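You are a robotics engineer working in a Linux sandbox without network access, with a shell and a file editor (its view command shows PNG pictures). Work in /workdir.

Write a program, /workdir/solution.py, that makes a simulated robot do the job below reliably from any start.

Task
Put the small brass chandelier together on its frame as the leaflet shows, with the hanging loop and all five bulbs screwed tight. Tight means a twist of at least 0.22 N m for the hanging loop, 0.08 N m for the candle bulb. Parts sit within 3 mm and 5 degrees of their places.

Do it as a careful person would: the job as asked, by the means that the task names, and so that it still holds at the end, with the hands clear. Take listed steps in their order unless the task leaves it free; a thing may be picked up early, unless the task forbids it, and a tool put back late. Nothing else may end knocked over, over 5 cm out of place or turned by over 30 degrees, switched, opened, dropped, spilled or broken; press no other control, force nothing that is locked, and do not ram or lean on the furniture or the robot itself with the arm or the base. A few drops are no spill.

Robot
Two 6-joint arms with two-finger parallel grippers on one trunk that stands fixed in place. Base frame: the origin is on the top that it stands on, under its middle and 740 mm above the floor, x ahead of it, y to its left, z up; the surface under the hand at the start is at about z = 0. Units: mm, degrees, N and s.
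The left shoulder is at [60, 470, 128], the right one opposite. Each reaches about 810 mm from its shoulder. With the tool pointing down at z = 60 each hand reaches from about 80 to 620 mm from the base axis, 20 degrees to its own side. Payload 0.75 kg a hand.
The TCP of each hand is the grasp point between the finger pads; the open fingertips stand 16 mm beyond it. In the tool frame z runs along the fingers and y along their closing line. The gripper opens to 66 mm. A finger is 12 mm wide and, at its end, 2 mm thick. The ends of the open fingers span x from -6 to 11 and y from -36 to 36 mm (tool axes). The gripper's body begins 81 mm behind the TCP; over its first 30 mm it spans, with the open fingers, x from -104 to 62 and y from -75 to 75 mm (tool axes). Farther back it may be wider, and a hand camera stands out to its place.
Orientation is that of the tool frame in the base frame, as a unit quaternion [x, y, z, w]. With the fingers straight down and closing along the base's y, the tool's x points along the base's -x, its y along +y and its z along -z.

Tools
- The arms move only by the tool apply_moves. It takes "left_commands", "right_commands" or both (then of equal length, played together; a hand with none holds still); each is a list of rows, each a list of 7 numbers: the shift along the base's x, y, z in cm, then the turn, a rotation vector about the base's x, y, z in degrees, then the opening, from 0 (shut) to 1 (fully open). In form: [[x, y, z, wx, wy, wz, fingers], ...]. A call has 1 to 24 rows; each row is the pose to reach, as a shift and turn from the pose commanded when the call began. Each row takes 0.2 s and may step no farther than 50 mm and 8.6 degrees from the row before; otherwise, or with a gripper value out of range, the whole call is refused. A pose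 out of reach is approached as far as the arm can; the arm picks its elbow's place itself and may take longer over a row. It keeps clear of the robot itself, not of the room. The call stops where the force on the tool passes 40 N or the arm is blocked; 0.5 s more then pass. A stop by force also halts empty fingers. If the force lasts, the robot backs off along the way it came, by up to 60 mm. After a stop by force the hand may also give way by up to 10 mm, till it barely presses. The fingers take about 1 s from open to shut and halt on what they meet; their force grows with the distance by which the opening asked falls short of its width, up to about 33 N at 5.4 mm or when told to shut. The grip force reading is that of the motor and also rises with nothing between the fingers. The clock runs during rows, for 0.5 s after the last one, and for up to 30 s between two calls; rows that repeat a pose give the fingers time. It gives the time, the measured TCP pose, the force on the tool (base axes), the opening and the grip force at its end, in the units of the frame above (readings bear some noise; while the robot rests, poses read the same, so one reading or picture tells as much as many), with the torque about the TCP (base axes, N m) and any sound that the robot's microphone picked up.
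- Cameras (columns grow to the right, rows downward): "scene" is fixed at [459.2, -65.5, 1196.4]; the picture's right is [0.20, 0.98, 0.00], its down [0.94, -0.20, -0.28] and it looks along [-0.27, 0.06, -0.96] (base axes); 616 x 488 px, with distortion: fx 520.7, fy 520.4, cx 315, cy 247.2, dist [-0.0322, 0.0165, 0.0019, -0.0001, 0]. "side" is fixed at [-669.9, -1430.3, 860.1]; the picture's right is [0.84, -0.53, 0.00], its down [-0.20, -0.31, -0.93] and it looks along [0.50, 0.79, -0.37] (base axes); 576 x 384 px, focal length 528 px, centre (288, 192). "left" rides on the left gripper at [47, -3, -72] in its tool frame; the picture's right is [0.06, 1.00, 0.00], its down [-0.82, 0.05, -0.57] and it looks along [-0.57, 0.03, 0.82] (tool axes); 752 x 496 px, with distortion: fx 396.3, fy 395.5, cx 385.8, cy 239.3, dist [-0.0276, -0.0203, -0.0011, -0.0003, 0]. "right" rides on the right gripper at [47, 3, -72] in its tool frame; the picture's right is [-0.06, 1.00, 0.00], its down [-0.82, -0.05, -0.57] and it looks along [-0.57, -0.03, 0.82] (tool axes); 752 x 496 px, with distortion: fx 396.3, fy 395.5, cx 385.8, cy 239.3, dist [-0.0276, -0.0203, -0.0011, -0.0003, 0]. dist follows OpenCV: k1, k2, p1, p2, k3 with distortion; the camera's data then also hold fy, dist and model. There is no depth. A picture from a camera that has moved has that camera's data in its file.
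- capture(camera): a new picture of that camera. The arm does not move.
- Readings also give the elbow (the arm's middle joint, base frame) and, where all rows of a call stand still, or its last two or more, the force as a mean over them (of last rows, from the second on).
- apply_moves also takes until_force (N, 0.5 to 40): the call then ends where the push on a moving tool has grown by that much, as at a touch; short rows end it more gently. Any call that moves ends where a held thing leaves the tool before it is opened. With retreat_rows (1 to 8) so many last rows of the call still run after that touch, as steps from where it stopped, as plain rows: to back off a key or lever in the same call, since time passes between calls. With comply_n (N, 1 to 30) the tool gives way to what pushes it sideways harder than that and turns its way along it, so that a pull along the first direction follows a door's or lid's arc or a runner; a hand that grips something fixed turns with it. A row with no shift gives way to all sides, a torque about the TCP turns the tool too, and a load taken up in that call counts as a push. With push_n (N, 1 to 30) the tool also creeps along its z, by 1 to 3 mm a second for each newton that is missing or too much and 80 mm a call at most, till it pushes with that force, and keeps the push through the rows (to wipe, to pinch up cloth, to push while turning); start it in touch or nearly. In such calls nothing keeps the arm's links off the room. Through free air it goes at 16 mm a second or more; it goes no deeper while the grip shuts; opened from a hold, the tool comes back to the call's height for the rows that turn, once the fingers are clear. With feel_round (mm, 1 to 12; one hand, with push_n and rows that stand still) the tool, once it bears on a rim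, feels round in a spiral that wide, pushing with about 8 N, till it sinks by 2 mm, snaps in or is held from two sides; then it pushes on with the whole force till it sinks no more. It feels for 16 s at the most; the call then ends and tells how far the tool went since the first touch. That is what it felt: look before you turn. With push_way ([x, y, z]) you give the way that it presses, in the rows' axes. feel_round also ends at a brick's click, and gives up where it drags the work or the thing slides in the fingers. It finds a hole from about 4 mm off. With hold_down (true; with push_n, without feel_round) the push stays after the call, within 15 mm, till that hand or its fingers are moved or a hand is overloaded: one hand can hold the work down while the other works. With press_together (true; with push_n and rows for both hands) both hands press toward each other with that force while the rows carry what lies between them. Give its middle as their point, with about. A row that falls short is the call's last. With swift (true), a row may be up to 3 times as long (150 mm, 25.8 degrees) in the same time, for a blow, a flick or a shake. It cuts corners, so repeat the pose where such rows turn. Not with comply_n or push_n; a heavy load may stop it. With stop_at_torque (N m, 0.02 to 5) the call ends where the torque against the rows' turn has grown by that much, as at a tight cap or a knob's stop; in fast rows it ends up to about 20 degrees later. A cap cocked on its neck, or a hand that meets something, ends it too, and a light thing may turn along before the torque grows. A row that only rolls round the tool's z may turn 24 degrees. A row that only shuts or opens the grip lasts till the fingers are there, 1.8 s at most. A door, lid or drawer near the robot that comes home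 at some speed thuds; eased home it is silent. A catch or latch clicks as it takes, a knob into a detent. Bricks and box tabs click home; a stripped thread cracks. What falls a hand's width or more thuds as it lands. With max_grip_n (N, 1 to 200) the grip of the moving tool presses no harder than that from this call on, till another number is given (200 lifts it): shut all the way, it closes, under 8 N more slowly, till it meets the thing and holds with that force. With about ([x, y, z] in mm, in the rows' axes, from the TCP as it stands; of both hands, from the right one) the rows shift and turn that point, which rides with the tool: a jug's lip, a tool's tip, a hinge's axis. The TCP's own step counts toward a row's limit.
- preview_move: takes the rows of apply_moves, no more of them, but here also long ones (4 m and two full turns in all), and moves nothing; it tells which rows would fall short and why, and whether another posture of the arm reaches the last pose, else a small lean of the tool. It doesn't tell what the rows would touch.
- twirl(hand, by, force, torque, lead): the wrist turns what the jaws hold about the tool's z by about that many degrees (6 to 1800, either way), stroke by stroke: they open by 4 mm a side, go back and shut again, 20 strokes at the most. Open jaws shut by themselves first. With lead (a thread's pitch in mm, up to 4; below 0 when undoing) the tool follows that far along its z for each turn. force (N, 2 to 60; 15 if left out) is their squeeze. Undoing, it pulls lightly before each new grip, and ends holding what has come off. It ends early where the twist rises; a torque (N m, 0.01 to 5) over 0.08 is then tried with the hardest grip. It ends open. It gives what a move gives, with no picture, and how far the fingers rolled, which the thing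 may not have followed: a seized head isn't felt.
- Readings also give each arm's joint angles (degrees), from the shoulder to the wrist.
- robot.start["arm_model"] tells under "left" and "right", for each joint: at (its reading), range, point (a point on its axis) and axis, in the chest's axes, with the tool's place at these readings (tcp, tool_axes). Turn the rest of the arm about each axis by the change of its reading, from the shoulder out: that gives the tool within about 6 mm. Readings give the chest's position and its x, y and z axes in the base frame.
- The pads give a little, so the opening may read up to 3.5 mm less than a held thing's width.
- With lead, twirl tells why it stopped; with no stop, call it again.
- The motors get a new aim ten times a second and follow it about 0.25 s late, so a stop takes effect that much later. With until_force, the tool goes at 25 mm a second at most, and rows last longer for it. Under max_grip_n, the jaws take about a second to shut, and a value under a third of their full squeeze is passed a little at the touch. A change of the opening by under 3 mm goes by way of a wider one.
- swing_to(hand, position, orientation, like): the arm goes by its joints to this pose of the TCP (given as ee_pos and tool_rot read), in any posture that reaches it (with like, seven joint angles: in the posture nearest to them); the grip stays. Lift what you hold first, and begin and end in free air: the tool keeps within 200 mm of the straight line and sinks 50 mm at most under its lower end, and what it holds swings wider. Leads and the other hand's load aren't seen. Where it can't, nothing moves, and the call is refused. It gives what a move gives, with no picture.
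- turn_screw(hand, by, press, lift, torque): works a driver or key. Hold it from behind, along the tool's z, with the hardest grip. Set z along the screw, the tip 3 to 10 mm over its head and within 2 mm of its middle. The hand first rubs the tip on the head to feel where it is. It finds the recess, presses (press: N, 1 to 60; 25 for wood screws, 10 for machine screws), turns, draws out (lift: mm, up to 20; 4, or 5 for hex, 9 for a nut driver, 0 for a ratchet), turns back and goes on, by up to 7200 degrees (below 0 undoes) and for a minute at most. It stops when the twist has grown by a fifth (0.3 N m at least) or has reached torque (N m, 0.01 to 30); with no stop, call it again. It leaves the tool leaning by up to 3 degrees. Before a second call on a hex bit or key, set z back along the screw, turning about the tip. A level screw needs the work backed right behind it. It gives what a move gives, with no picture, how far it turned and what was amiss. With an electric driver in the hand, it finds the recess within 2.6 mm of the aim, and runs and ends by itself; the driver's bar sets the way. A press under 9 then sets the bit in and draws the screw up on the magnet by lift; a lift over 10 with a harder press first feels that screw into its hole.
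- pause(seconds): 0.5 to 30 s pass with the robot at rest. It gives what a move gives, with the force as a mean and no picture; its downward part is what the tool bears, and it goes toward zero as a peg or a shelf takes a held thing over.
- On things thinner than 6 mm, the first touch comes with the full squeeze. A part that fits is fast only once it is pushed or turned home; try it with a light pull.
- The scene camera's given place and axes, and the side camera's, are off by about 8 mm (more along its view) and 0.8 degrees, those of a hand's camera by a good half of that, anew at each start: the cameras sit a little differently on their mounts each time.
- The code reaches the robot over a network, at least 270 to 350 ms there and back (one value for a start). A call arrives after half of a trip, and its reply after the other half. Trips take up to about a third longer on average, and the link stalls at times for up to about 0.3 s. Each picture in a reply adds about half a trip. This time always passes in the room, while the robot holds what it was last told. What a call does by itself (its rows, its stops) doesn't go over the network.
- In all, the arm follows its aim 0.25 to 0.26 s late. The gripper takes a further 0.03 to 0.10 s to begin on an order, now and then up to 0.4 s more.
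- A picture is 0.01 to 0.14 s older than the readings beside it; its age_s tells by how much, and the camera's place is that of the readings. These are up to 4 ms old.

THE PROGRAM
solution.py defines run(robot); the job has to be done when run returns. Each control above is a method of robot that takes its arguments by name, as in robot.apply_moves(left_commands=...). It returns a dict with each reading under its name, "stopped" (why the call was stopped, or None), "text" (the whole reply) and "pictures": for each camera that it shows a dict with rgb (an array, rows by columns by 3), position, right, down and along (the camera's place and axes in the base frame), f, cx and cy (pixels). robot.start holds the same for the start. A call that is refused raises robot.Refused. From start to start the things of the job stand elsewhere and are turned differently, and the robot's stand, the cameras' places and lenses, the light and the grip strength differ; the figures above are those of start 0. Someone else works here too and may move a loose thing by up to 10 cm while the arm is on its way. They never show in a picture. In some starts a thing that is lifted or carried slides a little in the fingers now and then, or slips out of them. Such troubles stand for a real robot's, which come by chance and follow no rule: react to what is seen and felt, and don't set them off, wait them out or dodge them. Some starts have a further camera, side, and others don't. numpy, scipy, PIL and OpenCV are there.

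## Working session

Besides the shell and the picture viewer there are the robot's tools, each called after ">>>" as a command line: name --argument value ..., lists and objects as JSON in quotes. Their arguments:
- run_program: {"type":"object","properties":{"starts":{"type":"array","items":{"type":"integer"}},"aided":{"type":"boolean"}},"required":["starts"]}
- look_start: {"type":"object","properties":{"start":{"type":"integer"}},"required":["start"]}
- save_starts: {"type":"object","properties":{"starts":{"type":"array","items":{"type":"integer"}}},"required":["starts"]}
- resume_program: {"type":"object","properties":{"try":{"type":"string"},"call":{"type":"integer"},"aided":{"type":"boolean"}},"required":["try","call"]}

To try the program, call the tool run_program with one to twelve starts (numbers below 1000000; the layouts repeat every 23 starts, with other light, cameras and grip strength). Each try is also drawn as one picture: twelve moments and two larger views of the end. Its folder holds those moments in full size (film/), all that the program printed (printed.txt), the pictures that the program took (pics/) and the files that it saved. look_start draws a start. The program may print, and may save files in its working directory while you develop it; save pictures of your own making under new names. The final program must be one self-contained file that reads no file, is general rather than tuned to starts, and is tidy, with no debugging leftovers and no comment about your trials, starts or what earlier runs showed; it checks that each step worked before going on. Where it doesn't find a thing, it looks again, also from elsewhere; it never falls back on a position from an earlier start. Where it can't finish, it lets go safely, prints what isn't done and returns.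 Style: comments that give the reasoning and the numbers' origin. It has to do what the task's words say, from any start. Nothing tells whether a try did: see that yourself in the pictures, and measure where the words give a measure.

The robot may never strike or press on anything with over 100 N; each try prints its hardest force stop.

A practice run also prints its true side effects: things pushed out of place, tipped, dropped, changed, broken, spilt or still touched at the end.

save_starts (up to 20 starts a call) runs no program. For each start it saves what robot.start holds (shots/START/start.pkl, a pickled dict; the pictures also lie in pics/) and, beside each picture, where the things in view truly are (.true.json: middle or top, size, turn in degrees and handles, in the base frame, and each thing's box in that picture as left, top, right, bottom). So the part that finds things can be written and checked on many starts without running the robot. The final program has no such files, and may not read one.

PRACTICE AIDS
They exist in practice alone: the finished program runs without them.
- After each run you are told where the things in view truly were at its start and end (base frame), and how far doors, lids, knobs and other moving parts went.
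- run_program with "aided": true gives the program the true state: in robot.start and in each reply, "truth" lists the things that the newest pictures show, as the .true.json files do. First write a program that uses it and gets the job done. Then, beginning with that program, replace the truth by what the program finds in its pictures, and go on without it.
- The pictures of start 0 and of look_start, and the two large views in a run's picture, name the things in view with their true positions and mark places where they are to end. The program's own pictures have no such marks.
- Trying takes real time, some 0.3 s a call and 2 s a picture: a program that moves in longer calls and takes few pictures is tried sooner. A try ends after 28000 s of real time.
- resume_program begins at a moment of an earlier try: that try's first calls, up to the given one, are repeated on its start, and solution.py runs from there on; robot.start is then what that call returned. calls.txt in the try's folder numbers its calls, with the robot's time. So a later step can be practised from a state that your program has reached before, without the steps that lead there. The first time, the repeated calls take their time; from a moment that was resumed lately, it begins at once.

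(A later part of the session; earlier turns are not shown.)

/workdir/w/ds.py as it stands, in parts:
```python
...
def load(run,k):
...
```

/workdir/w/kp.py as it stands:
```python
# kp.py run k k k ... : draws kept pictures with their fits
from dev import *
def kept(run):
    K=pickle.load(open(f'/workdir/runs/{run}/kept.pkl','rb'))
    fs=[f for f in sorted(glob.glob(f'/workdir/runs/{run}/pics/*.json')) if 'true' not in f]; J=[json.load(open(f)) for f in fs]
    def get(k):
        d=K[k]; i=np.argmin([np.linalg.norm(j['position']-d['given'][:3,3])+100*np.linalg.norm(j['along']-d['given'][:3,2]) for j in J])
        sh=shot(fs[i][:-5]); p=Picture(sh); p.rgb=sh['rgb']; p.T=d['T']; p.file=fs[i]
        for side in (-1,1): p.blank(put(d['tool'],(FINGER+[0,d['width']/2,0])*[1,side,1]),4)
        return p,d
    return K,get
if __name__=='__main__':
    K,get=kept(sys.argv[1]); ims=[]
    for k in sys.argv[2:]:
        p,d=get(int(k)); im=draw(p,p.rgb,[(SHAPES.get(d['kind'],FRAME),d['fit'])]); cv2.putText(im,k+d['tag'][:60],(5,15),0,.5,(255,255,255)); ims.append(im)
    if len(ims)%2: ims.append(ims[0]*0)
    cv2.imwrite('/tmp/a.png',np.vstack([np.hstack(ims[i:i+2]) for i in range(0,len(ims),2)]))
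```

```bash
cd /workdir; cat w/lg.py; cat > w/lg.py <<'E'
import sys,pickle,numpy as np
np.set_printoptions(precision=1,suppress=True,linewidth=250)
run,a,b=sys.argv[1],int(sys.argv[2]),int(sys.argv[3]); name=sys.argv[4] if len(sys.argv)>4 else None
for e in pickle.load(open(f'/workdir/runs/{run}/log.pkl','rb')):
    if a<=e['n']<=b:
        r=e['r']; kw=e['kw']; h='right' if 'right_commands' in kw or kw.get('camera')=='right' else 'left' if 'left_commands' in kw or 'camera' in kw else h
        rows=kw.get(h+'_commands'); s=f"{e['n']} {e['name'][:5]} {h[0]} "
        if rows: s+=f"{len(rows)}r {np.array(rows[-1][:6])*[10,10,10,1,1,1]} o{rows[-1][6]:.2f} "+str({k:v for k,v in kw.items() if 'comm' not in k} or '')
        if 'time' in r: s+=f" t{r['time']} p{np.array(r[h+'_ee_pos'])} w{r[h+'_grip_width']} g{r[h+'_grasp_force']} F{np.array(r[h+'_wrist_force'])} "+' '.join(l for l in r['text'].split('\n') if l.startswith(('heard','stopped')))[:90]
        if name and r.get('truth'): s+=str([(t['centre'],t['tilt']) for t in r['truth'] if name in t['name']])
        print(s)
E
python3 w/lg.py 030_start13 64 80 column; python3 w/lg.py 030_start12 120 134 loop;  python3 w/lg.py 030_start15 157 178 loop
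```

```text
from dev import *
np.set_printoptions(precision=1)
L=pickle.load(open(f'runs/{sys.argv[1]}/log.pkl','rb')); a,b=int(sys.argv[2]),int(sys.argv[3])
for e in L:
    if a<=e['n']<=b and e['name']!='capture':
        hs=[h for h in HANDS if h+'_commands' in e['kw'] or e['kw'].get('hand')==h] or HANDS
        for h in hs:
            rows=e['kw'].get(h+'_commands',[[0]*7]); r=e['r']
            print(e['n'],e['name'][:5],h[0],len(rows),np.array(rows[-1])*[10,10,10,1,1,1,66],'q',read_joints(h,r),np.array(r[h+'_ee_pos']),'F',np.array(r[h+'_wrist_force']),(np.array(r[h+'_moment'])*100).round(),r[h+'_grip_width'])
64 apply l 6r [  8.  -43.3 -50.   -0.7  -0.9  -0.4] o1.00  t235.0 p[394.6 142.6  30.8] w66.2 g0.0 F[-2.1  2.1  1.9] [([399.0, 141.0, 41.0], 0)]
65 captu l [([399.0, 141.0, 41.0], 0)]
66 apply l 1r [0. 0. 0. 0. 0. 0.] o0.00 {'max_grip_n': 200} t237.9 p[395.1 141.2  30.3] w43.4 g32.5 F[-3.   1.3  1.4] [([401.0, 141.0, 41.0], 0)]
67 pause l  t239.2 p[395.2 141.1  30.4] w43.4 g31.8 F[-1.9  1.4  0.1] [([401.0, 140.0, 41.0], 0)]
68 apply l 5r [ 1.8 -1.  58.6 -0.7 -1.4 -0.2] o0.00  t241.6 p[396.  141.7  77.8] w23.2 g32.1 F[ 1.1 -0.3  0.2] [([403.0, 137.0, 41.0], 1)]
69 captu l [([403.0, 137.0, 42.0], 1)]
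70 apply l 2r [ 0.1 -0.8  2.7 -0.2  0.7  0.6] o0.00  t244.1 p[395.5 141.5  78.9] w23.1 g32.1 F[-0.4  0.9  0.1] [([401.0, 137.0, 42.0], 1)]
71 apply l 4r [ -3.5   2.1 -42.    0.8   1.4   0.1] o0.00  t245.8 p[398.1 140.5  75.7] w23.1 g31.8 F[0.1 0.1 2.1] stopped in row 4 (left hand): the force on the tool passed its limit at 42 N (the readings[([404.0, 137.0, 41.0], 0)]
72 pause l  t247.6 p[398.1 140.6  75.7] w23.3 g31.8 F[ 0.6 -0.4  0.2] [([404.0, 137.0, 41.0], 0)]
73 apply l 2r [ -5.    1.  -33.9   2.6   0.7  -1. ] o0.00  t248.9 p[399.1 138.4  73.9] w24.2 g31.9 F[-13.5  13.   29.2] [([404.0, 137.0, 41.0], 0)]
74 apply l 2r [ -3.6   2.4 -25.5   2.7   0.5  -1.3] o0.00  t250.2 p[399.6 134.5  69.1] w25.0 g32.6 F[-0.5  0.8  0.9] stopped in row 2 (left hand): the force on the tool passed its limit at 40 N (the readings[([405.0, 137.0, 41.0], 0)]
75 pause l  t252.0 p[399.6 134.5  69.1] w24.8 g31.9 F[ 0.8 -0.5 -0.2] [([405.0, 137.0, 41.0], 0)]
76 apply l 11r [ -6.4   7.7 -47.6   2.8   2.4  -0.3] o0.00  t254.9 p[400.  133.2  68.8] w24.2 g32.4 F[-0.1  1.   1.5] stopped in row 11 (left hand): the force on the tool passed its limit at 43 N (the reading[([405.0, 137.0, 41.0], 0)]
77 pause l  t256.8 p[400.  133.1  68.9] w24.3 g32.0 F[-0.8 -0.3  0.9] [([405.0, 137.0, 41.0], 0)]
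78 apply l 2r [-0.  -0.1  0.1 -0.   0.   0.1] o0.00  t258.1 p[400.  133.1  68.9] w24.3 g32.1 F[0.3 0.1 0.8] [([405.0, 137.0, 41.0], 0)]
79 apply l 1r [0. 0. 0. 0. 0. 0.] o0.72 {'max_grip_n': 200} t259.4 p[399.9 133.5  68.5] w47.4 g0.1 F[ 0.  -0.1  0. ] [([405.0, 137.0, 41.0], 0)]
80 apply l 6r [-8.6 43.8 51.1  0.5  0.   0.1] o0.72  t261.4 p[392.8 175.3 116.3] w47.4 g0.0 F[ 2.6 -1.7 -1. ] [([405.0, 137.0, 41.0], 0)]
120 apply l 1r [0. 0. 0. 0. 0. 0.] o0.00 {'max_grip_n': 200} t341.3 p[335.6 340.9  36.9] w5.6 g33.2 F[-0.8  0.2  0.4] [([338.0, 340.0, 27.0], 0)]
121 pause l  t342.6 p[335.9 341.   37.1] w5.6 g32.9 F[-1.5  0.   0. ] [([338.0, 340.0, 27.0], 0)]
122 apply l 5r [ 0.7 -0.7 53.5 -0.3 -0.5 -0. ] o0.00  t344.5 p[336.1 341.1  87.7] w5.7 g33.1 F[ 0.9  0.7 -2.3] [([338.0, 340.0, 78.0], 0)]
123 captu l [([338.0, 340.0, 79.0], 0)]
124 apply l 12r [   8.9 -334.4  174.8   -0.2    0.7   31.3] o0.00  t349.2 p[346.6   6.9 260.2] w5.7 g33.4 F[-1.4  2.8 -1.6] [([348.0, 9.0, 253.0], 2)]
125 apply l 3r [  2.    3.5 -16.7   0.6   0.5   0.4] o0.00  t350.7 p[350.4   7.7 250.7] w5.7 g33.2 F[-0.3 -0.1  0.3] [([352.0, 9.0, 243.0], 2)]
126 captu l [([352.0, 9.0, 243.0], 2)]
127 apply l 2r [-1.   2.  -4.7 -0.7 -0.7 -0.6] o0.00  t353.8 p[349.4   8.2 236. ] w5.7 g33.0 F[ 0.9 -4.   2.5] [([351.0, 10.0, 229.0], 3)]
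128 apply l 2r [ 0.   0.4  3.1 -0.6 -0.2  0.1] o0.00  t355.0 p[348.3   8.6 235.7] w5.6 g33.2 F[ 1.4 -3.7  1.1] [([350.0, 10.0, 228.0], 0)]
129 apply l 2r [ 1.6 -0.7  6.3 -0.5 -0.3  0.2] o0.00  t356.2 p[348.7   8.5 236. ] w5.6 g33.1 F[ 0.3 -1.7  0.1] [([350.0, 10.0, 228.0], 0)]
130 apply l 2r [ 0.7  0.1  3.3 -0.  -0.2  0. ] o0.00  t357.5 p[350.5  11.  242.5] w2.4 g32.5 F[ 0.   1.1 -1.8] [([353.0, 12.0, 232.0], 2)]
131 apply l 13r [-122.8  391.6   83.    10.5   18.9   25.3] o0.00  t361.1 p[229.6 400.  342.4] w2.4 g33.1 F[ 0.8 -0.5  0.6] [([226.0, 401.0, 329.0], 22)]
132 apply l 1r [0. 0. 0. 0. 0. 0.] o1.00 {'max_grip_n': 200} t362.9 p[228.5 400.4 342.2] w66.2 g0.1 F[ 0.  -1.7  1. ] heard: thud[([190.0, 407.0, 8.0], 102)]
133 apply l 9r [  21.3 -275.1  -83.    -0.2    2.4  -44.7] o1.00  t365.6 p[249.3 132.  251.7] w66.2 g0.1 F[-1.8  2.9 -1.1] [([191.0, 407.0, 8.0], 102)]
134 captu l [([191.0, 407.0, 8.0], 102)]
157 apply l 2r [ 4.7 -3.1 -0.1 -0.7  0.1 -0.1] o0.70  t464.9 p[252.2 421.4  35.6] w45.8 g0.1 F[-1.5 -0.1  0.7] [([249.0, 420.0, 27.0], 0)]
158 apply l 1r [0. 0. 0. 0. 0. 0.] o0.00 {'max_grip_n': 200} t466.5 p[254.2 418.1  37. ] w5.6 g25.6 F[-2.6 -1.4 10.7] [([252.0, 421.0, 27.0], 0)]
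159 pause l  t467.8 p[254.3 418.1  37. ] w5.6 g26.5 F[-2.3 -2.  10.9] [([252.0, 421.0, 27.0], 0)]
160 apply l 5r [ 2.3 -2.9 55.7 -0.6 -1.  -0.1] o0.00  t469.6 p[255.2 418.5  87.2] w5.6 g26.4 F[ 0.3 -1.2 -1.9] [([253.0, 422.0, 77.0], 0)]
161 captu l [([253.0, 422.0, 77.0], 0)]
162 apply l 19r [  37.9 -408.3  175.8    1.2    2.1 -128.3] o0.00  t475.5 p[296.6   9.3 260.4] w5.8 g26.3 F[-2.2  3.9 -3.5] [([301.0, 11.0, 251.0], 7)]
163 apply l 2r [-0.4  1.5 -5.3 -0.7  0.  -0.4] o0.00  t476.8 p[295.7   6.7 247.2] w5.8 g25.9 F[ 1.8 -5.   1.8] [([300.0, 9.0, 238.0], 8)]
164 captu l [([300.0, 9.0, 238.0], 8)]
165 apply l 5r [ -2.9   5.4 -12.8   7.3  18.3   1.3] o0.00  t482.0 p[292.8  12.6 236.4] w5.8 g25.6 F[ 1.7 -2.2 -0.2] [([294.0, 15.0, 228.0], 27)]
166 apply l 2r [ 0.7  1.   2.8 -0.1 -0.2  0.1] o0.00  t483.3 p[293.   15.3 245.8] w5.8 g25.4 F[-0.7  2.1 -0.9] [([294.0, 18.0, 237.0], 27)]
167 apply l 2r [ 0.2 -1.9 -6.3  0.6  0.2 -0.1] o0.00  t484.5 p[294.8  12.6 233.1] w5.8 g26.1 F[-0.9  1.  -2.1] [([295.0, 15.0, 225.0], 27)]
168 apply l 2r [-1.1  1.1  5.8 -0.3 -0.4 -0.1] o0.00  t485.7 p[294.9  13.3 232.4] w5.8 g25.8 F[ 1.9 -4.4 -0.7] [([296.0, 16.0, 224.0], 28)]
169 apply l 2r [-1.6  0.4  6.9 -0.7 -0.4 -0.2] o0.00  t486.9 p[294.4  13.9 238. ] w5.8 g26.1 F[ 1.2 -3.3  0.7] [([295.0, 17.0, 230.0], 27)]
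170 apply l 2r [-1.  -0.4  1.4 -0.1 -0.  -0.1] o0.00  t488.1 p[293.6  14.9 240.8] w5.8 g26.0 F[-0.5 -0.5 -1.8] [([295.0, 18.0, 232.0], 27)]
171 apply l 4r [  2.3  -6.  -10.    0.    0.1  -0.1] o0.00  t489.1 p[293.5  14.9 241.2] w5.8 g26.0 F[ 0.5 -0.2 -2.3] [([294.0, 18.0, 233.0], 27)]
172 pause l  t490.9 p[293.5  14.9 241.6] w5.8 g26.0 F[ 0.1  0.4 -1.2] [([294.0, 18.0, 233.0], 27)]
173 apply l 2r [0. 0. 0. 0. 0. 0.] o0.00 {'push_n': 6, 'feel_round': 4, 'push_way': [0, 0, -1]} t508.6 p[298.2  24.1 224.3] w5.9 g25.9 F[-0.8  2.1  9.8] [([296.0, 28.0, 219.0], 2)]
174 apply l 5r [ -3.8 -15.    5.    1.3   1.    0.4] o0.00  t510.4 p[303.4  18.7 227.6] w6.0 g26.4 F[-5.7 15.7  4.1] [([302.0, 22.0, 221.0], 17)]
175 apply l 9r [  2.5   3.9  -0.3   1.8  -0.7 -60.1] o0.00  t513.0 p[306.9  15.6 227.6] w5.8 g26.2 F[ 2.5 -1.1 10.6] [([308.0, 20.0, 221.0], 15)]
176 apply l 5r [-2.5  3.5 13.  -1.1 -0.3 -0.1] o0.00  t514.9 p[302.   15.2 227.7] w5.8 g25.5 F[ 3.2 -4.1  4.5] [([303.0, 20.0, 221.0], 15)]
177 apply l 3r [  7.5  -0.7 -14.1   1.1  -0.6   1.1] o0.00  t516.3 p[303.7  15.1 227.7] w5.8 g25.8 F[ 0.4  0.  12.7] [([305.0, 20.0, 221.0], 15)]
178 apply l 1r [0. 0. 0. 0. 0. 0.] o0.70 {'max_grip_n': 200} t517.7 p[304.5  15.  224. ] w45.8 g0.1 F[-1.1  0.6 -0.3] heard: thud[([413.0, 309.0, 37.0], 58)]
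```

```bash
cd /workdir; python3 w/kp.py 030_start13 1 2; cp /tmp/a.png /tmp/a1.png; python3 w/kp.py 030_start15 15 16; cp /tmp/a.png /tmp/a2.png;  python3 w/kp.py 030_start12 14 15; python3 -c "
import cv2,numpy as np
cv2.imwrite('/tmp/a.png',np.vstack([cv2.imread(f) for f in ('/tmp/a1.png','/tmp/a2.png','/tmp/a.png')]))"
```

```text
(no output)
```

View /tmp/a.png

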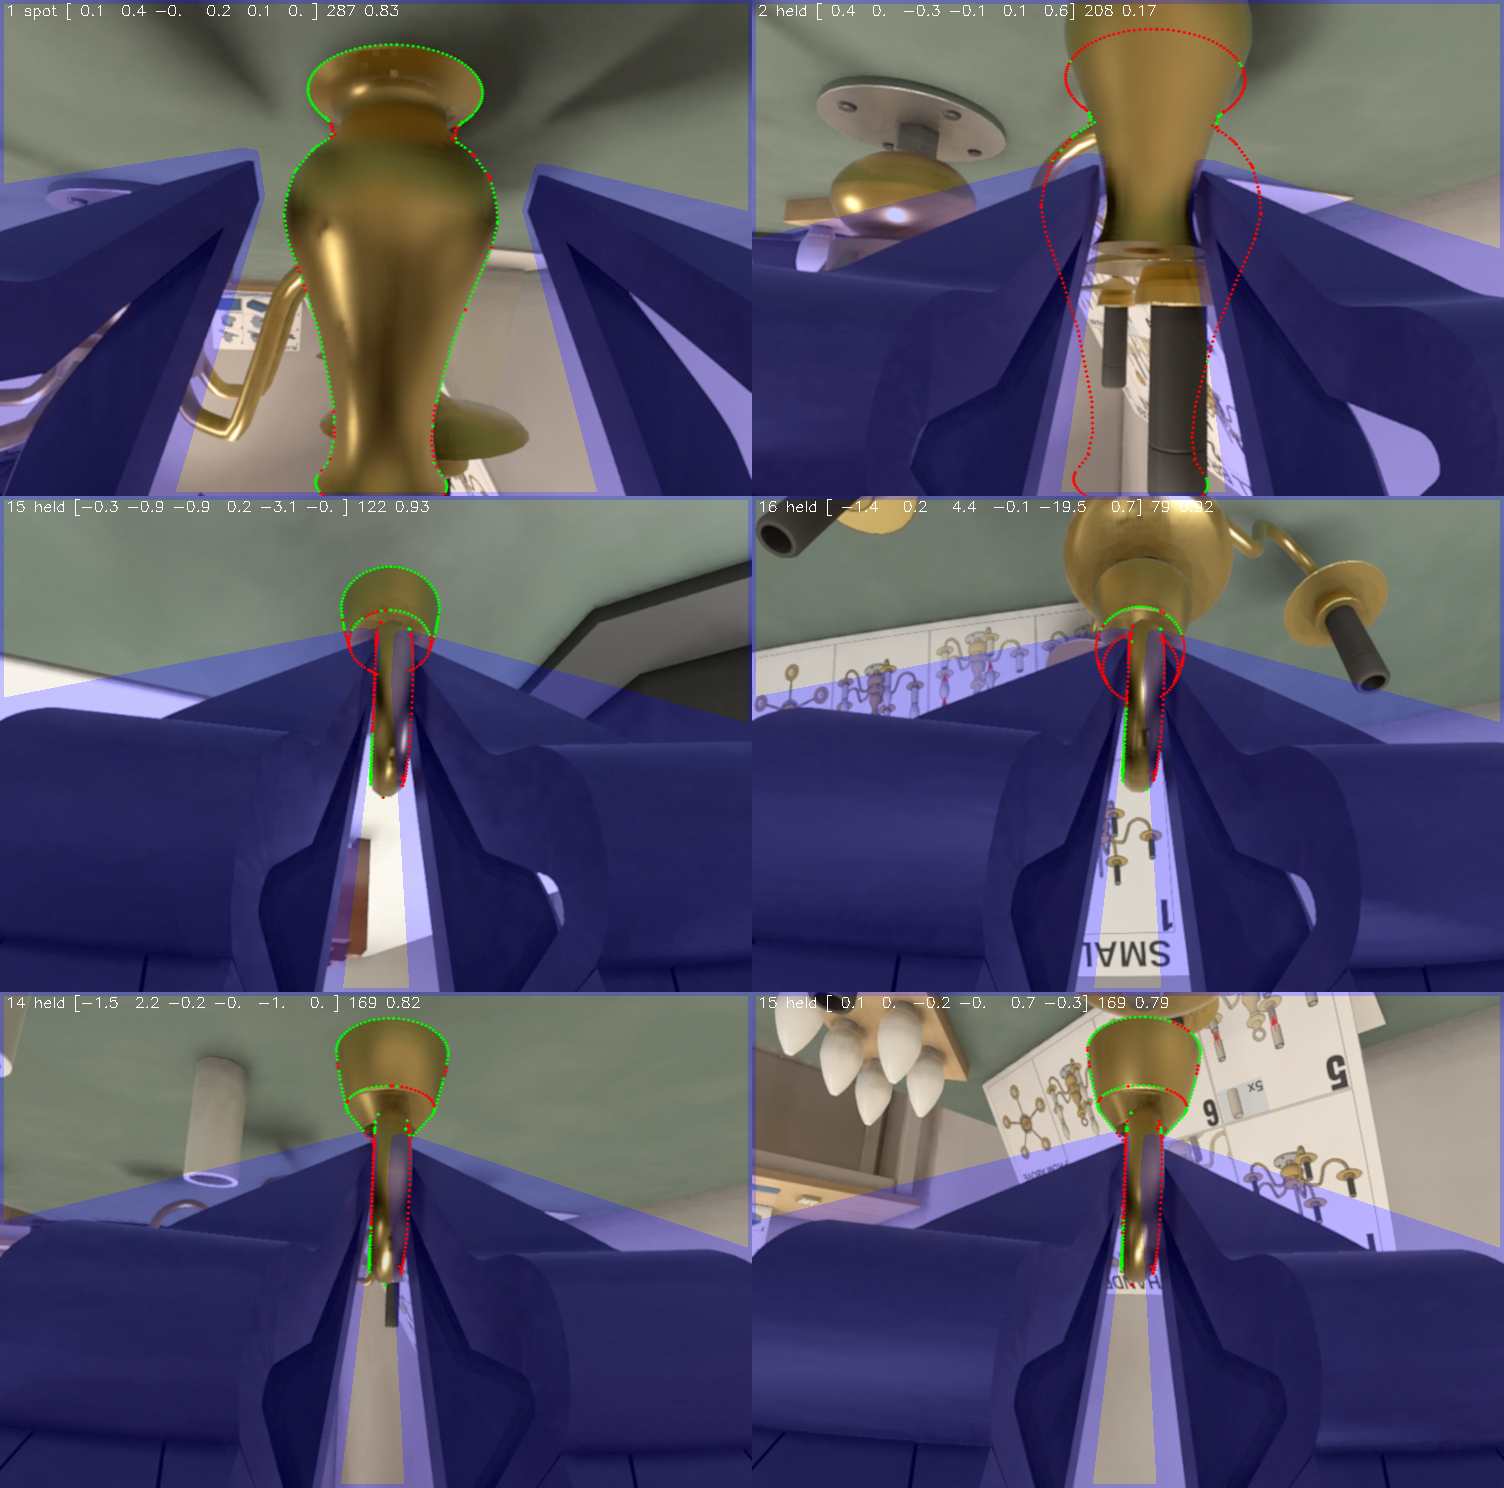

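```bash
cd /workdir; wc -l src/*; cat src/10_math* src/20_kin* src/30_shapes*
```

```text
   78 src/10_math.py
   61 src/20_kin.py
  169 src/30_shapes.py
  186 src/40_vision.py
  157 src/50_arm.py
  129 src/60_plan.py
  194 src/70_site.py
  194 src/75_search.py
  366 src/80_hands.py
   76 src/85_leaflet.py
  115 src/90_job.py
 1725 total
import copy
from collections import namedtuple

import numpy as np
import cv2
from scipy.optimize import least_squares
from scipy.sparse.csgraph import dijkstra
from scipy.spatial import ConvexHull, cKDTree
from scipy.spatial.transform import Rotation

HANDS = ("left", "right")
UP = np.array([0.0, 0.0, 1.0])


class Trouble(Exception):
    """A step did not work out."""


class Lost(Trouble):
    """A part is not where it was thought to be."""

    def __init__(self, thing):
        super().__init__(f"the {thing.kind} is not where it was")
        self.thing = thing


# ---------------------------------------------------------------- geometry
# Lengths are in mm and angles in degrees. A pose is a 4 x 4 matrix.

def unit(v):
    return v / np.maximum(np.linalg.norm(v, axis=-1, keepdims=True), 1e-9)


def pose(at=(0, 0, 0), turn=(0, 0, 0)):
    """Pose from a place and a rotation vector."""
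    T = np.eye(4)
    T[:3, :3] = cv2.Rodrigues(np.radians(np.asarray(turn, float)))[0]
    T[:3, 3] = at
    return T


def spin(axis, angle):
    """Turn about x, y or z (axis 0, 1, 2); an array of angles gives an array of poses."""
    angle = np.radians(angle)
    T = np.zeros(np.shape(angle) + (4, 4))
    i, j = (axis + 1) % 3, (axis + 2) % 3
    T[..., axis, axis] = T[..., 3, 3] = 1
    T[..., i, i] = T[..., j, j] = np.cos(angle)
    T[..., j, i] = np.sin(angle)
    T[..., i, j] = -np.sin(angle)
    return T


def inv(T):
    return np.linalg.inv(T)


def put(T, points):
    """Points given in the frame(s) T, in the outer frame."""
    return points @ np.swapaxes(T[..., :3, :3], -1, -2) + T[..., None, :3, 3]


def between(A, B):
    """Shift and rotation vector, in the outer axes, that take pose A to pose B."""
    turn = Rotation.from_matrix(B[:3, :3] @ A[:3, :3].T).as_rotvec(degrees=True)
    return np.r_[B[:3, 3] - A[:3, 3], turn]


def moved(T, step):
    """The pose T after such a shift and turn."""
    out = pose(turn=step[3:]) @ T
    out[:3, 3] = T[:3, 3] + step[:3]
    return out


def angle_between(a, b):
    return np.degrees(np.arccos(np.clip(unit(a) @ unit(b), -1, 1)))


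# -------------------------------------------------------------- kinematics
# Link lengths and joint ranges as robot.start["arm_model"] gives them.

SHOULDER = {"left": np.array([60.0, 470.0, 128.0]), "right": np.array([60.0, -470.0, 128.0])}
ELBOW = np.array([59.5, 0.0, 300.0])
FOREARM, TOOL = 300.0, 199.8
JOINT_AXES = (2, 1, 1, 2, 1, 2)
JOINT_STEPS = [pose(v) for v in ([0, 0, 0], ELBOW, [0, 0, FOREARM], [0, 0, 0], [0, 0, 0], [0, 0, TOOL])]
# The ranges less a few degrees. The elbow stays 12 degrees short of straight (11) and the wrist
# bent by 15, since small errors of the tool grow into large joint moves at those two places.
JOINT_LOW = np.array([-170, -98, 23, -170, 15, -170])
JOINT_HIGH = np.array([170, 67, 172, 170, 123, 170])
NO_ERROR = np.zeros(17)


def links(hand, q, error=NO_ERROR):
    """Poses at shoulder, elbow, wrist (three) and tool for joint angles q (..., 6).

    error: shift (3) and lean (2) of the arm's foot, then the zero error of each joint (6)."""
    T = pose(SHOULDER[hand] + error[:3], [error[3], error[4], 0])
    out = []
    for j in range(6):
        T = T @ spin(JOINT_AXES[j], q[..., j] + error[5 + j]) @ JOINT_STEPS[j]
        out.append(T)
    return out


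def forward(hand, q, error=NO_ERROR):
    return links(hand, q, error)[-1]


def inverse(hand, T, error=NO_ERROR):
    """Joint angles, elbow up, for tool poses T (..., 4, 4). Out of reach, the elbow is straight."""
    T = inv(pose(SHOULDER[hand] + error[:3], [error[3], error[4], 0])) @ T
    x, y, z = np.moveaxis(T[..., :3, 3] - TOOL * T[..., :3, 2], -1, 0)
    upper, crook = np.linalg.norm(ELBOW), np.arctan2(ELBOW[0], ELBOW[2])
    bend = np.arccos(np.clip((x * x + y * y + z * z - upper ** 2 - FOREARM ** 2) / (2 * upper * FOREARM), -1, 1))
    lift = np.arctan2(np.hypot(x, y), z) - np.arctan2(FOREARM * np.sin(bend), upper + FOREARM * np.cos(bend))
    q = np.degrees([np.arctan2(y, x), lift - crook, bend + crook])
    M = np.swapaxes(spin(2, q[0]) @ spin(1, q[1] + q[2]), -1, -2) @ T
    wrist = np.degrees([np.arctan2(M[..., 1, 2], M[..., 0, 2]), np.arccos(np.clip(M[..., 2, 2], -1, 1)),
                        np.arctan2(M[..., 2, 1], -M[..., 2, 0])])
    return np.stack([*q, *wrist], -1) - error[5:11]


def jacobian(hand, q):
    """Shift (mm) and turn (degrees) of the tool for a degree of each joint."""
    T = forward(hand, q)
    return np.array([between(T, U) * 100 for U in forward(hand, q + 0.01 * np.eye(6))]).T


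def read_joints(hand, reply):
    """The readings count the left arm's three roll joints the other way round."""
    q = np.delete(np.array(reply[hand + "_joint angles"], float), 2)
    return q * ([-1, 1, 1, -1, 1, -1] if hand == "left" else 1)


def read_pose(hand, reply):
    return pose(reply[hand + "_ee_pos"], Rotation.from_quat(reply[hand + "_tool_rot"]).as_rotvec(degrees=True))


# ------------------------------------------------------------------ shapes
# A shape is a list of pieces. Each piece gives its outline as seen from an eye (points, their
# tangents and outward normals), tells which points it hides, and has a skin of points for
# keeping the arms clear of it.

def along(path, step):
    """Points about step apart on a polyline, with its direction there."""
    path = np.asarray(path, float)
    run = np.r_[0, np.cumsum(np.linalg.norm(np.diff(path, axis=0), axis=1))]
    count = max(1, round(run[-1] / step))
    s = (np.arange(count) + 0.5) * run[-1] / count
    leg = np.searchsorted(run, s) - 1
    way = unit(path[leg + 1] - path[leg])
    return path[leg] + way * (s - run[leg])[:, None], way


def round_about(rz, phi):
    return np.c_[rz[:, 0] * np.cos(phi), rz[:, 0] * np.sin(phi), rz[:, 1]]


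class Lathe:
    """A turned piece. Its profile (radius, height) runs from the bottom round the outside to the
    top; rims are the corners of the profile that show as an edge even inside the outline."""

    def __init__(self, profile, rims=(), at=(0, 0, 0)):
        self.at = np.array(at, float)
        self.profile = p = np.array(profile, float)
        self.wall, self.slope = along(p, 1.0)
        way = unit(np.diff(p, axis=0))
        self.normals = np.c_[way[:, 1], -way[:, 0]]
        bulging = [i for i in range(1, len(p) - 1) if way[i] @ self.normals[i - 1] < 0 or i in rims]
        self.corner, self.phi = np.vstack([[(i, a) for a in np.arange(0, 2 * np.pi, 1 / p[i, 0])] for i in bulging]).T
        self.corner = self.corner.astype(int)
        self.rim = np.isin(self.corner, rims)
        rings = [(r, z, a) for r, z in along(p, 3.0)[0] for a in np.arange(0, 2 * np.pi, 3 / max(r, 1))]
        self.skin = round_about(np.array(rings), np.array(rings)[:, 2]) + self.at

    def outline(self, eye):
        x, y, height = eye - self.at
        far, side = np.hypot(x, y), np.arctan2(y, x)
        # On the wall: the two lines where the line of sight grazes it.
        normal = np.c_[self.slope[:, 1], -self.slope[:, 0]]
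        cos = (normal * (self.wall - [0, height])).sum(1) / np.maximum(normal[:, 0] * far, 1e-9)
        k = np.flatnonzero(abs(cos) < 1)
        phi = side + np.r_[np.arccos(cos[k]), -np.arccos(cos[k])]
        k = np.r_[k, k]
        wall = [round_about(v[k], phi) for v in (self.wall, self.slope, normal)]
        # On a corner: where one of its two faces is turned to the eye, or on a rim both.
        at, below, above = self.profile[self.corner], self.normals[self.corner - 1], self.normals[self.corner]
        sight = np.c_[far * np.cos(self.phi), np.full(len(at), height)] - at
        faces = ((below * sight).sum(1) > 0).astype(int) + ((above * sight).sum(1) > 0)
        k = (faces == 1) | (self.rim & (faces == 2))
        phi = side + self.phi[k]
        ring = [round_about(at[k], phi), np.c_[-np.sin(phi), np.cos(phi), 0 * phi],
                round_about(unit(below + above)[k], phi)]
        out = np.concatenate([np.stack(wall, 1), np.stack(ring, 1)])
        out[:, 0] += self.at
        return out

    def hides(self, points, eye):
        r, z = self.profile[:self.profile[:, 1].argmax() + 1].T
        z = np.maximum.accumulate(z) + 1e-6 * np.arange(len(z))
        p, way = points - self.at, unit(eye - points) + 1e-9
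        # Only the stretch of each ray inside the piece's bounding cylinder is sampled.
        a, b = (way[:, :2] ** 2).sum(1), (p * way)[:, :2].sum(1)
        root = np.sqrt(np.maximum(b * b - a * ((p[:, :2] ** 2).sum(1) - r.max() ** 2), 0))
        ends = np.sort((z[[0, -1]] - p[:, 2:]) / way[:, 2:])
        first = np.max([(-b - root) / a, ends[:, 0], 0 * a + 0.5], 0)
        last = np.min([(-b + root) / a, ends[:, 1], np.linalg.norm(eye - points, axis=1)], 0)
        hidden = last > first
        t = first[hidden] + np.linspace(0.03, 0.999, 20)[:, None] * (last - first)[hidden]
        x, y, height = np.moveaxis(p[hidden] + t[..., None] * way[hidden], -1, 0)
        hidden[hidden] = (np.hypot(x, y) < np.interp(height, z, r)).any(0)
        return hidden


class Tube:
    """A bent rod."""

    def __init__(self, path, radius):
        self.radius = radius
        self.core, self.way = along(path, 1.0)
        self.beads = self.core[::max(2, int(radius))]
        self.skin = (self.beads[:, None] + radius * np.r_[np.eye(3), -np.eye(3)]).reshape(-1, 3)

    def outline(self, eye):
        normal = unit(np.cross(self.way, self.core - eye))
        return np.concatenate([np.stack([self.core + self.radius * n, self.way, n], 1) for n in (normal, -normal)])

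    def hides(self, points, eye):
        sight, beads = points - eye, self.beads - eye
        depth = unit(sight) @ beads.T
        miss = (beads ** 2).sum(1) - depth ** 2
        return ((miss < (0.9 * self.radius) ** 2) & (depth < np.linalg.norm(sight, axis=1)[:, None])).any(1)


class Block:
    """A convex solid, of which the edges along the given paths of corners show."""

    def __init__(self, corners, *paths):
        corners = np.array(corners, float)
        hull = ConvexHull(corners)
        self.planes = hull.equations
        self.core, self.way = np.concatenate([along(corners[list(path)], 1.0) for path in paths], axis=1)
        self.out = unit(self.core - corners.mean(0))
        self.skin = np.vstack([along([p, q], 5.0)[0] for a, b, c in corners[hull.simplices]
                               for p, q in np.linspace([a, a + 0.1], [b, c], int(np.linalg.norm([b - a, c - a]) / 6))])

    def outline(self, eye):
        return np.stack([self.core, self.way, self.out], 1)

    def hides(self, points, eye):
        start, end = (v @ self.planes[:, :3].T + self.planes[:, 3] for v in (points, eye))
        cut = start / (start - end + 1e-9)
        return np.where(start > end, cut, 0).max(1).clip(0) < np.where(start < end, cut, 1).min(1).clip(None, 1)


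class Shape:
    def __init__(self, *pieces):
        self.pieces = pieces
        self.skin = np.vstack([piece.skin for piece in pieces])
        self.middle = (self.skin.min(0) + self.skin.max(0)) / 2
        self.size = np.linalg.norm(self.skin - self.middle, axis=1).max()

    def hides(self, T, points, eye):
        """Which points, given in the outer frame, the shape at T hides from the eye."""
        points, eye = put(inv(T), points), put(inv(T), eye[None])[0]
        near = np.linalg.norm(np.cross(unit(points - eye), self.middle - eye), axis=1) < self.size + 2
        if near.any():
            near[near] = np.any([piece.hides(points[near], eye) for piece in self.pieces], 0)
        return near


# All sizes below were measured by fitting these outlines to pictures from many sides.
# The origin of each shape is the middle of its foot.
SOCKET_CIRCLE, SOCKET_TOP, CUP_TOP, STEM_TOP, HUB_TOP = 148.0, 151.5, 93.0, 201.9, 86.3
SOCKETS = [spin(2, 180 - 72 * k) @ pose([SOCKET_CIRCLE, 0, 0]) for k in range(5)]
BRANCH = [(30.5, 0, 77.1), (42.5, 0, 93), (52.3, 0, 96.2), (69.1, 0, 97.1), (74, 0, 89.6), (89.2, 0, 41),
          (105.5, 0, 28.7), (120.1, 0, 27.2), (137, 0, 36.5), (145.7, 0, 52.5), (148.9, 0, 77.4)]
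FRAME = Shape(
    Lathe([(0, 1.4), (44.2, 1.4), (44.2, 5.2), (0, 5.2)]),
    Lathe([(0, 16.2), (14.7, 20.3), (27.2, 30.6), (33.4, 41.8), (30.5, 53.3), (22.2, 59.4), (0, 59.4)]),
    Lathe([(0, 67.8), (30.7, 67.8), (30.7, 81.9), (21.5, HUB_TOP), (0, HUB_TOP)]),
    Lathe([(0, HUB_TOP), (4.9, HUB_TOP), (4.9, 199.3), (4.1, STEM_TOP), (0, STEM_TOP)]),
    *[piece for S in SOCKETS for piece in (
        Tube(put(S @ pose([-SOCKET_CIRCLE, 0, 0]), np.array(BRANCH)), 3.8),
        Lathe([(0, 77.1), (10.7, 77.1), (31.6, 81.5), (31.6, 82), (0, 82)], at=S[:3, 3]),
        Lathe([(0, 81.8), (6, 81.8), (10.8, 87.4), (14.1, 92), (0, 92)], rims=[3], at=S[:3, 3]),
        Lathe([(0, CUP_TOP), (9, CUP_TOP), (9, 149.5), (7.6, SOCKET_TOP), (0, SOCKET_TOP)], at=S[:3, 3]))])
RING = np.array([(15.45 * np.cos(a), 0, 33.9 + 15.45 * np.sin(a)) for a in np.linspace(0, 2 * np.pi, 41)])
SHAPES = {
    "column": Shape(Lathe([(0, 0), (19.9, 0), (19.6, 0.4), (16.6, 3.1), (14.5, 6), (13.8, 9), (14.4, 12.5),
                           (18.6, 16.5), (21.4, 21), (22.4, 25.5), (22.7, 29.5), (21.5, 34.5), (17.7, 43.5),
                           (13.8, 53.5), (11.7, 61.5), (10.2, 67.5), (9.7, 73.5), (10.6, 78.5), (12.9, 81.7),
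                           (5.4, 81.7), (5.4, 70), (0, 70)], rims=[18, 19])),
    "crown": Shape(Lathe([(0, 0), (14.3, 0), (12, 2.5), (11.1, 6), (14.7, 8.8), (19, 11), (24.9, 13.5), (25.7, 16.5),
                          (25.7, 19.1), (22, 21.3), (14, 22.9), (5.4, 23.4), (5.4, 12), (0, 12)], rims=[11])),
    "loop": Shape(Lathe([(0, 0), (12.9, 0), (11.7, 6.5), (9.9, 13.2), (4.5, 20), (0, 20)], rims=[3]), Tube(RING, 3.3)),
    "sleeve": Shape(Lathe([(0, 0), (12.05, 0), (12.05, 57.4), (10, 57.4), (10, 45), (0, 45)], rims=[2, 3])),
    "bulb": Shape(Lathe([(0, 0), (2.5, 0), (6, 3.5), (6, 14), (9.1, 14), (11.1, 21), (12.3, 25), (15.3, 32), (16.8, 39),
                         (17.1, 46), (16.7, 54), (14.3, 63), (11.5, 71), (8, 79), (3, 87.7), (0, 87.7)])),
    # An A3 sheet that leans back on a stand, and the board in which the bulbs stand.
    "leaflet": Shape(Block([(-210, -96, 2), (210, -96, 2), (210, 55, 265), (-210, 55, 265), (-210, 96, 0),
                            (210, 96, 0)], (0, 1, 2, 3, 0))),
    "holder": Shape(Block([(x, y, z) for z in (0, 22) for x, y in ((-90, -57.5), (90, -57.5), (90, 57.5), (-90, 57.5))],
                          (0, 1, 2, 3, 0), (4, 5, 6, 7, 4))),
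}
```

```bash
cd /workdir; cat src/40_vision*
```

```text
# ------------------------------------------------------------------ vision
# Things are found and measured by laying their outlines over the edges in a picture. That needs
# no fixed colours or brightness, which differ from camera to camera.

# Corners of one finger (tool axes; y counts outward from its pad).
FINGER = np.array([(x, y, z) for z, xs, ys in ((17, (-3, 8), (0, 3)), (-30, (-23, 20), (3, 18)),
                                               (-52, (-33, 28), (4, 27)), (-66, (-26, 22), (4, 27)))
                   for x in xs for y in ys], float)


def camera_pose(shot):
    """The camera's pose as the robot gives it."""
    axes = np.array([shot["right"], shot["down"], shot["along"]], float).T
    return pose(shot["position"], Rotation.from_matrix(axes).as_rotvec(degrees=True))


def sample(image, pixels):
    at = pixels.astype(np.float32)
    return cv2.remap(image, at[..., 0], at[..., 1], cv2.INTER_LINEAR)


class Picture:
    def __init__(self, shot):
        self.given = self.T = camera_pose(shot)
        self.arm = None
        self.focal = np.array([shot["f"], shot.get("fy") or shot["f"]])
        self.centre = np.array([shot["cx"], shot["cy"]])
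        self.dist = np.zeros(5) if shot.get("dist") is None else np.array(shot["dist"], float)
        # The root evens out grain and contrast between light and shade. Colour differences are
        # weighted up, as they mark the edge of a thing better than its shading does.
        r, g, b = np.moveaxis(cv2.GaussianBlur(16 * np.sqrt(shot["rgb"] + np.float32(4)), (0, 0), 0.7), -1, 0)
        self.tones = np.dstack([(r + g + b) / 3, 2.5 * (r - g), 1.5 * (g - b)])
        self.free = np.pad(np.ones(np.array(r.shape) - 8, np.float32), 4)
        self.grains = {}

    def bare(self):
        """The same without its pixels."""
        out = copy.copy(self)
        out.tones = out.free = out.grains = None
        return out

    def twin(self):
        """The same, to blank more of it."""
        out = copy.copy(self)
        out.free, out.grains = self.free.copy(), {}
        return out

    @property
    def eye(self):
        return self.T[:3, 3]

    def project(self, points):
        T = self.T.astype(points.dtype)
        x, y, depth = (T[:3, :3].T @ (points.reshape(-1, 3) - T[:3, 3]).T).reshape(3, *points.shape[:-1])
        # The lens model folds back far outside the picture, so points out there are pinned.
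        x, y = np.clip([x, y] / np.maximum(depth, 1e-3), -1.2, 1.2)
        k1, k2, p1, p2, k3, fx, fy, cx, cy = map(float, [*self.dist, *self.focal, *self.centre])
        r2 = x * x + y * y
        scale = 1 + r2 * (k1 + r2 * (k2 + r2 * k3)) + 2 * (p1 * y + p2 * x)
        return np.stack([(x * scale + p2 * r2) * fx + cx, (y * scale + p1 * r2) * fy + cy], -1)

    def blank(self, points, margin):
        """Leaves out the part of the picture that a convex thing with these corners covers."""
        p = (points - self.eye) @ self.T[:3, :3]
        hull = cv2.convexHull((p[:, :2] / np.maximum(p[:, 2:], 2) * self.focal + self.centre).astype(np.int32))
        cv2.fillPoly(self.free, [hull], 0)
        cv2.polylines(self.free, [hull], True, 0, 2 * margin + 1)
        self.grains = {}

    def blank_balls(self, middles, radii):
        """The same for a set of balls."""
        x, y, depth = ((middles - self.eye) @ self.T[:3, :3]).T
        radii = np.broadcast_to(radii, depth.shape)
        ahead = 1.2 * depth > np.max([abs(x), abs(y), radii], 0)
        for pixel, radius in zip(self.project(middles[ahead]), (radii / depth)[ahead] * self.focal[0]):
            cv2.circle(self.free, (int(pixel[0]), int(pixel[1])), int(radius) + 2, 0, -1)

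    def shows(self, points):
        return sample(self.free, self.project(points).reshape(-1, points.shape[-2], 2)).reshape(points.shape[:-1]) > 0.9

    def grain(self, blur):
        """Edge direction at each pixel as (cos, sin) of twice its angle, near length 1 on a clear edge."""
        if blur not in self.grains:
            smooth = cv2.GaussianBlur(self.tones, (0, 0), 0.8)
            gx, gy = cv2.Sobel(smooth, -1, 1, 0) / 8, cv2.Sobel(smooth, -1, 0, 1) / 8
            field = np.dstack([(gx * gx - gy * gy).sum(2), 2 * (gx * gy).sum(2)])
            field *= (self.free / (np.linalg.norm(field, axis=2) + 16))[..., None]
            self.grains[blur] = cv2.GaussianBlur(field, (0, 0), blur)
        return self.grains[blur]

    def outline(self, shape, T, others=(), spacing=5):
        """Points of the shape's outline that nothing hides, about spacing pixels apart, and their tangents."""
        eye = put(inv(T), self.eye[None])[0]
        stride = max(1, round(spacing * np.linalg.norm(eye - shape.middle) / self.focal[0]))
        lines = np.concatenate([piece.outline(eye)[stride // 2::stride] for piece in shape.pieces]) @ T[:3, :3].T
        lines[:, 0] += T[:3, 3]
        for other, U in [(shape, T), *others]:
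            lines = lines[~other.hides(U, lines[:, 0] + 0.4 * lines[:, 2], self.eye)]
        return lines[:, 0], lines[:, 1]

    def crossing(self, points, tangents):
        """Pixels of outline points, and the direction across the outline there."""
        pixels = self.project(points)
        way = unit(self.project(points + 0.2 * tangents) - pixels)
        return pixels, way[..., ::-1] * [1, -1]

    def edges(self, pixels, across, reach):
        """How far across from each pixel the likeliest edge lies, and how strong it is."""
        s = np.arange(-reach - 1, reach + 1.1, 0.5)
        line = pixels[:, None] + s[:, None] * across[:, None]
        tones = sum(sample(self.tones, line + side * across[:, None, ::-1] * [1, -1]) for side in (-1.2, 0, 1.2)) / 3
        change = np.linalg.norm(tones[:, 2:] - tones[:, :-2], axis=2) * (sample(self.free, line)[:, 1:-1] > 0.9)
        a, b, c, s = change[:, :-2], change[:, 1:-1], change[:, 2:], s[2:-2]
        peaks = b * ((b >= a) & (b > c))
        best = np.arange(len(b)), (peaks * np.exp(-(s / reach) ** 2)).argmax(1)
        between_samples = 0.25 * (a - c)[best] / np.minimum((a - 2 * b + c)[best], -1e-6)
        return s[best[1]] + np.clip(between_samples, -0.5, 0.5), peaks[best]


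def match(picture, shape, T, tries, blur, others=()):
    """How well the edges follow the shape at each of the poses tries (all near T), and how much
    of its outline is in view there; both are 1 at the most."""
    points, tangents = picture.outline(shape, T, others, spacing=max(3, 2 * blur))
    if len(points) < 5:
        return np.zeros((2, len(tries)))
    few = slice(0, None, len(points) // 150 + 1)
    x, y = picture.crossing(points[few], tangents[few])[1].T
    pixels = picture.project(put(tries.astype(np.float32), put(inv(T), points[few]).astype(np.float32)))
    grain = sample(picture.grain(blur), pixels).reshape(len(tries), -1)
    return grain @ np.c_[x * x - y * y, 2 * x * y].ravel() / len(x), sample(picture.free, pixels).mean(1)


class Fit:
    """Moves a shape from the pose T till its outline lies on the edges in all the pictures.

    spread: how far (3 shifts, 3 turns; in the axes of pivot and about it) it may lie from guess.
    reaches: how many pixels to either side each round looks for an edge."""

    def __init__(self, pictures, shape, T, pivot, spread, reaches, others=(), guess=None):
        guess = T if guess is None else guess
        step = between(np.eye(4), inv(pivot) @ T @ inv(guess) @ pivot)
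        for reach in reaches:
            self.T = pivot @ pose(step[:3], step[3:]) @ inv(pivot) @ guess
            self.sureness = np.diag(1 / np.square(spread, dtype=float))
            pull = -self.sureness @ step
            self.seen = self.hits = 0
            for picture in pictures:
                points, tangents = picture.outline(shape, self.T, others)
                if len(points) == 0:
                    continue
                free = picture.shows(points)
                if not free.any():
                    continue
                points = points[free]
                pixels, across = picture.crossing(points, tangents[free])
                off, strength = picture.edges(pixels, across, reach)
                shift = np.stack([((picture.project(points + 0.1 * axis) - pixels) * across).sum(1) * 10
                                  for axis in pivot[:3, :3].T], 1)
                slope = np.c_[shift, np.radians(np.cross(put(inv(pivot), points) - step[:3], shift))]
                # Faint edges count little, and so do those that disagree with the rest. Neighbouring
                # points err together, so each is trusted to 2 pixels only.
                weight = np.clip((strength - 2) / 8, 0, 1) / (1 + (off / max(0.7, reach / 4)) ** 2) ** 2 / 4
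                self.sureness += slope.T @ (slope * weight[:, None])
                pull += slope.T @ (weight * off)
                self.seen += len(points)
                self.hits += int(((abs(off) < 1.2) & (strength > 3)).sum())
            step = step + np.linalg.solve(self.sureness, pull)
        self.T = pivot @ pose(step[:3], step[3:]) @ inv(pivot) @ guess
        self.share = self.hits / max(self.seen, 1)


def grid(*axes):
    return np.stack(np.meshgrid(*axes, indexing="ij"), -1).reshape(-1, len(axes))


def span(half, step):
    return np.arange(-round(half / step), round(half / step) + 1) * step


def poses(steps):
    """Poses from rows of a shift and a rotation vector."""
    T = np.tile(np.eye(4), (len(steps), 1, 1))
    T[:, :3, :3], T[:, :3, 3] = Rotation.from_rotvec(steps[:, 3:], degrees=True).as_matrix(), steps[:, :3]
    return T
```

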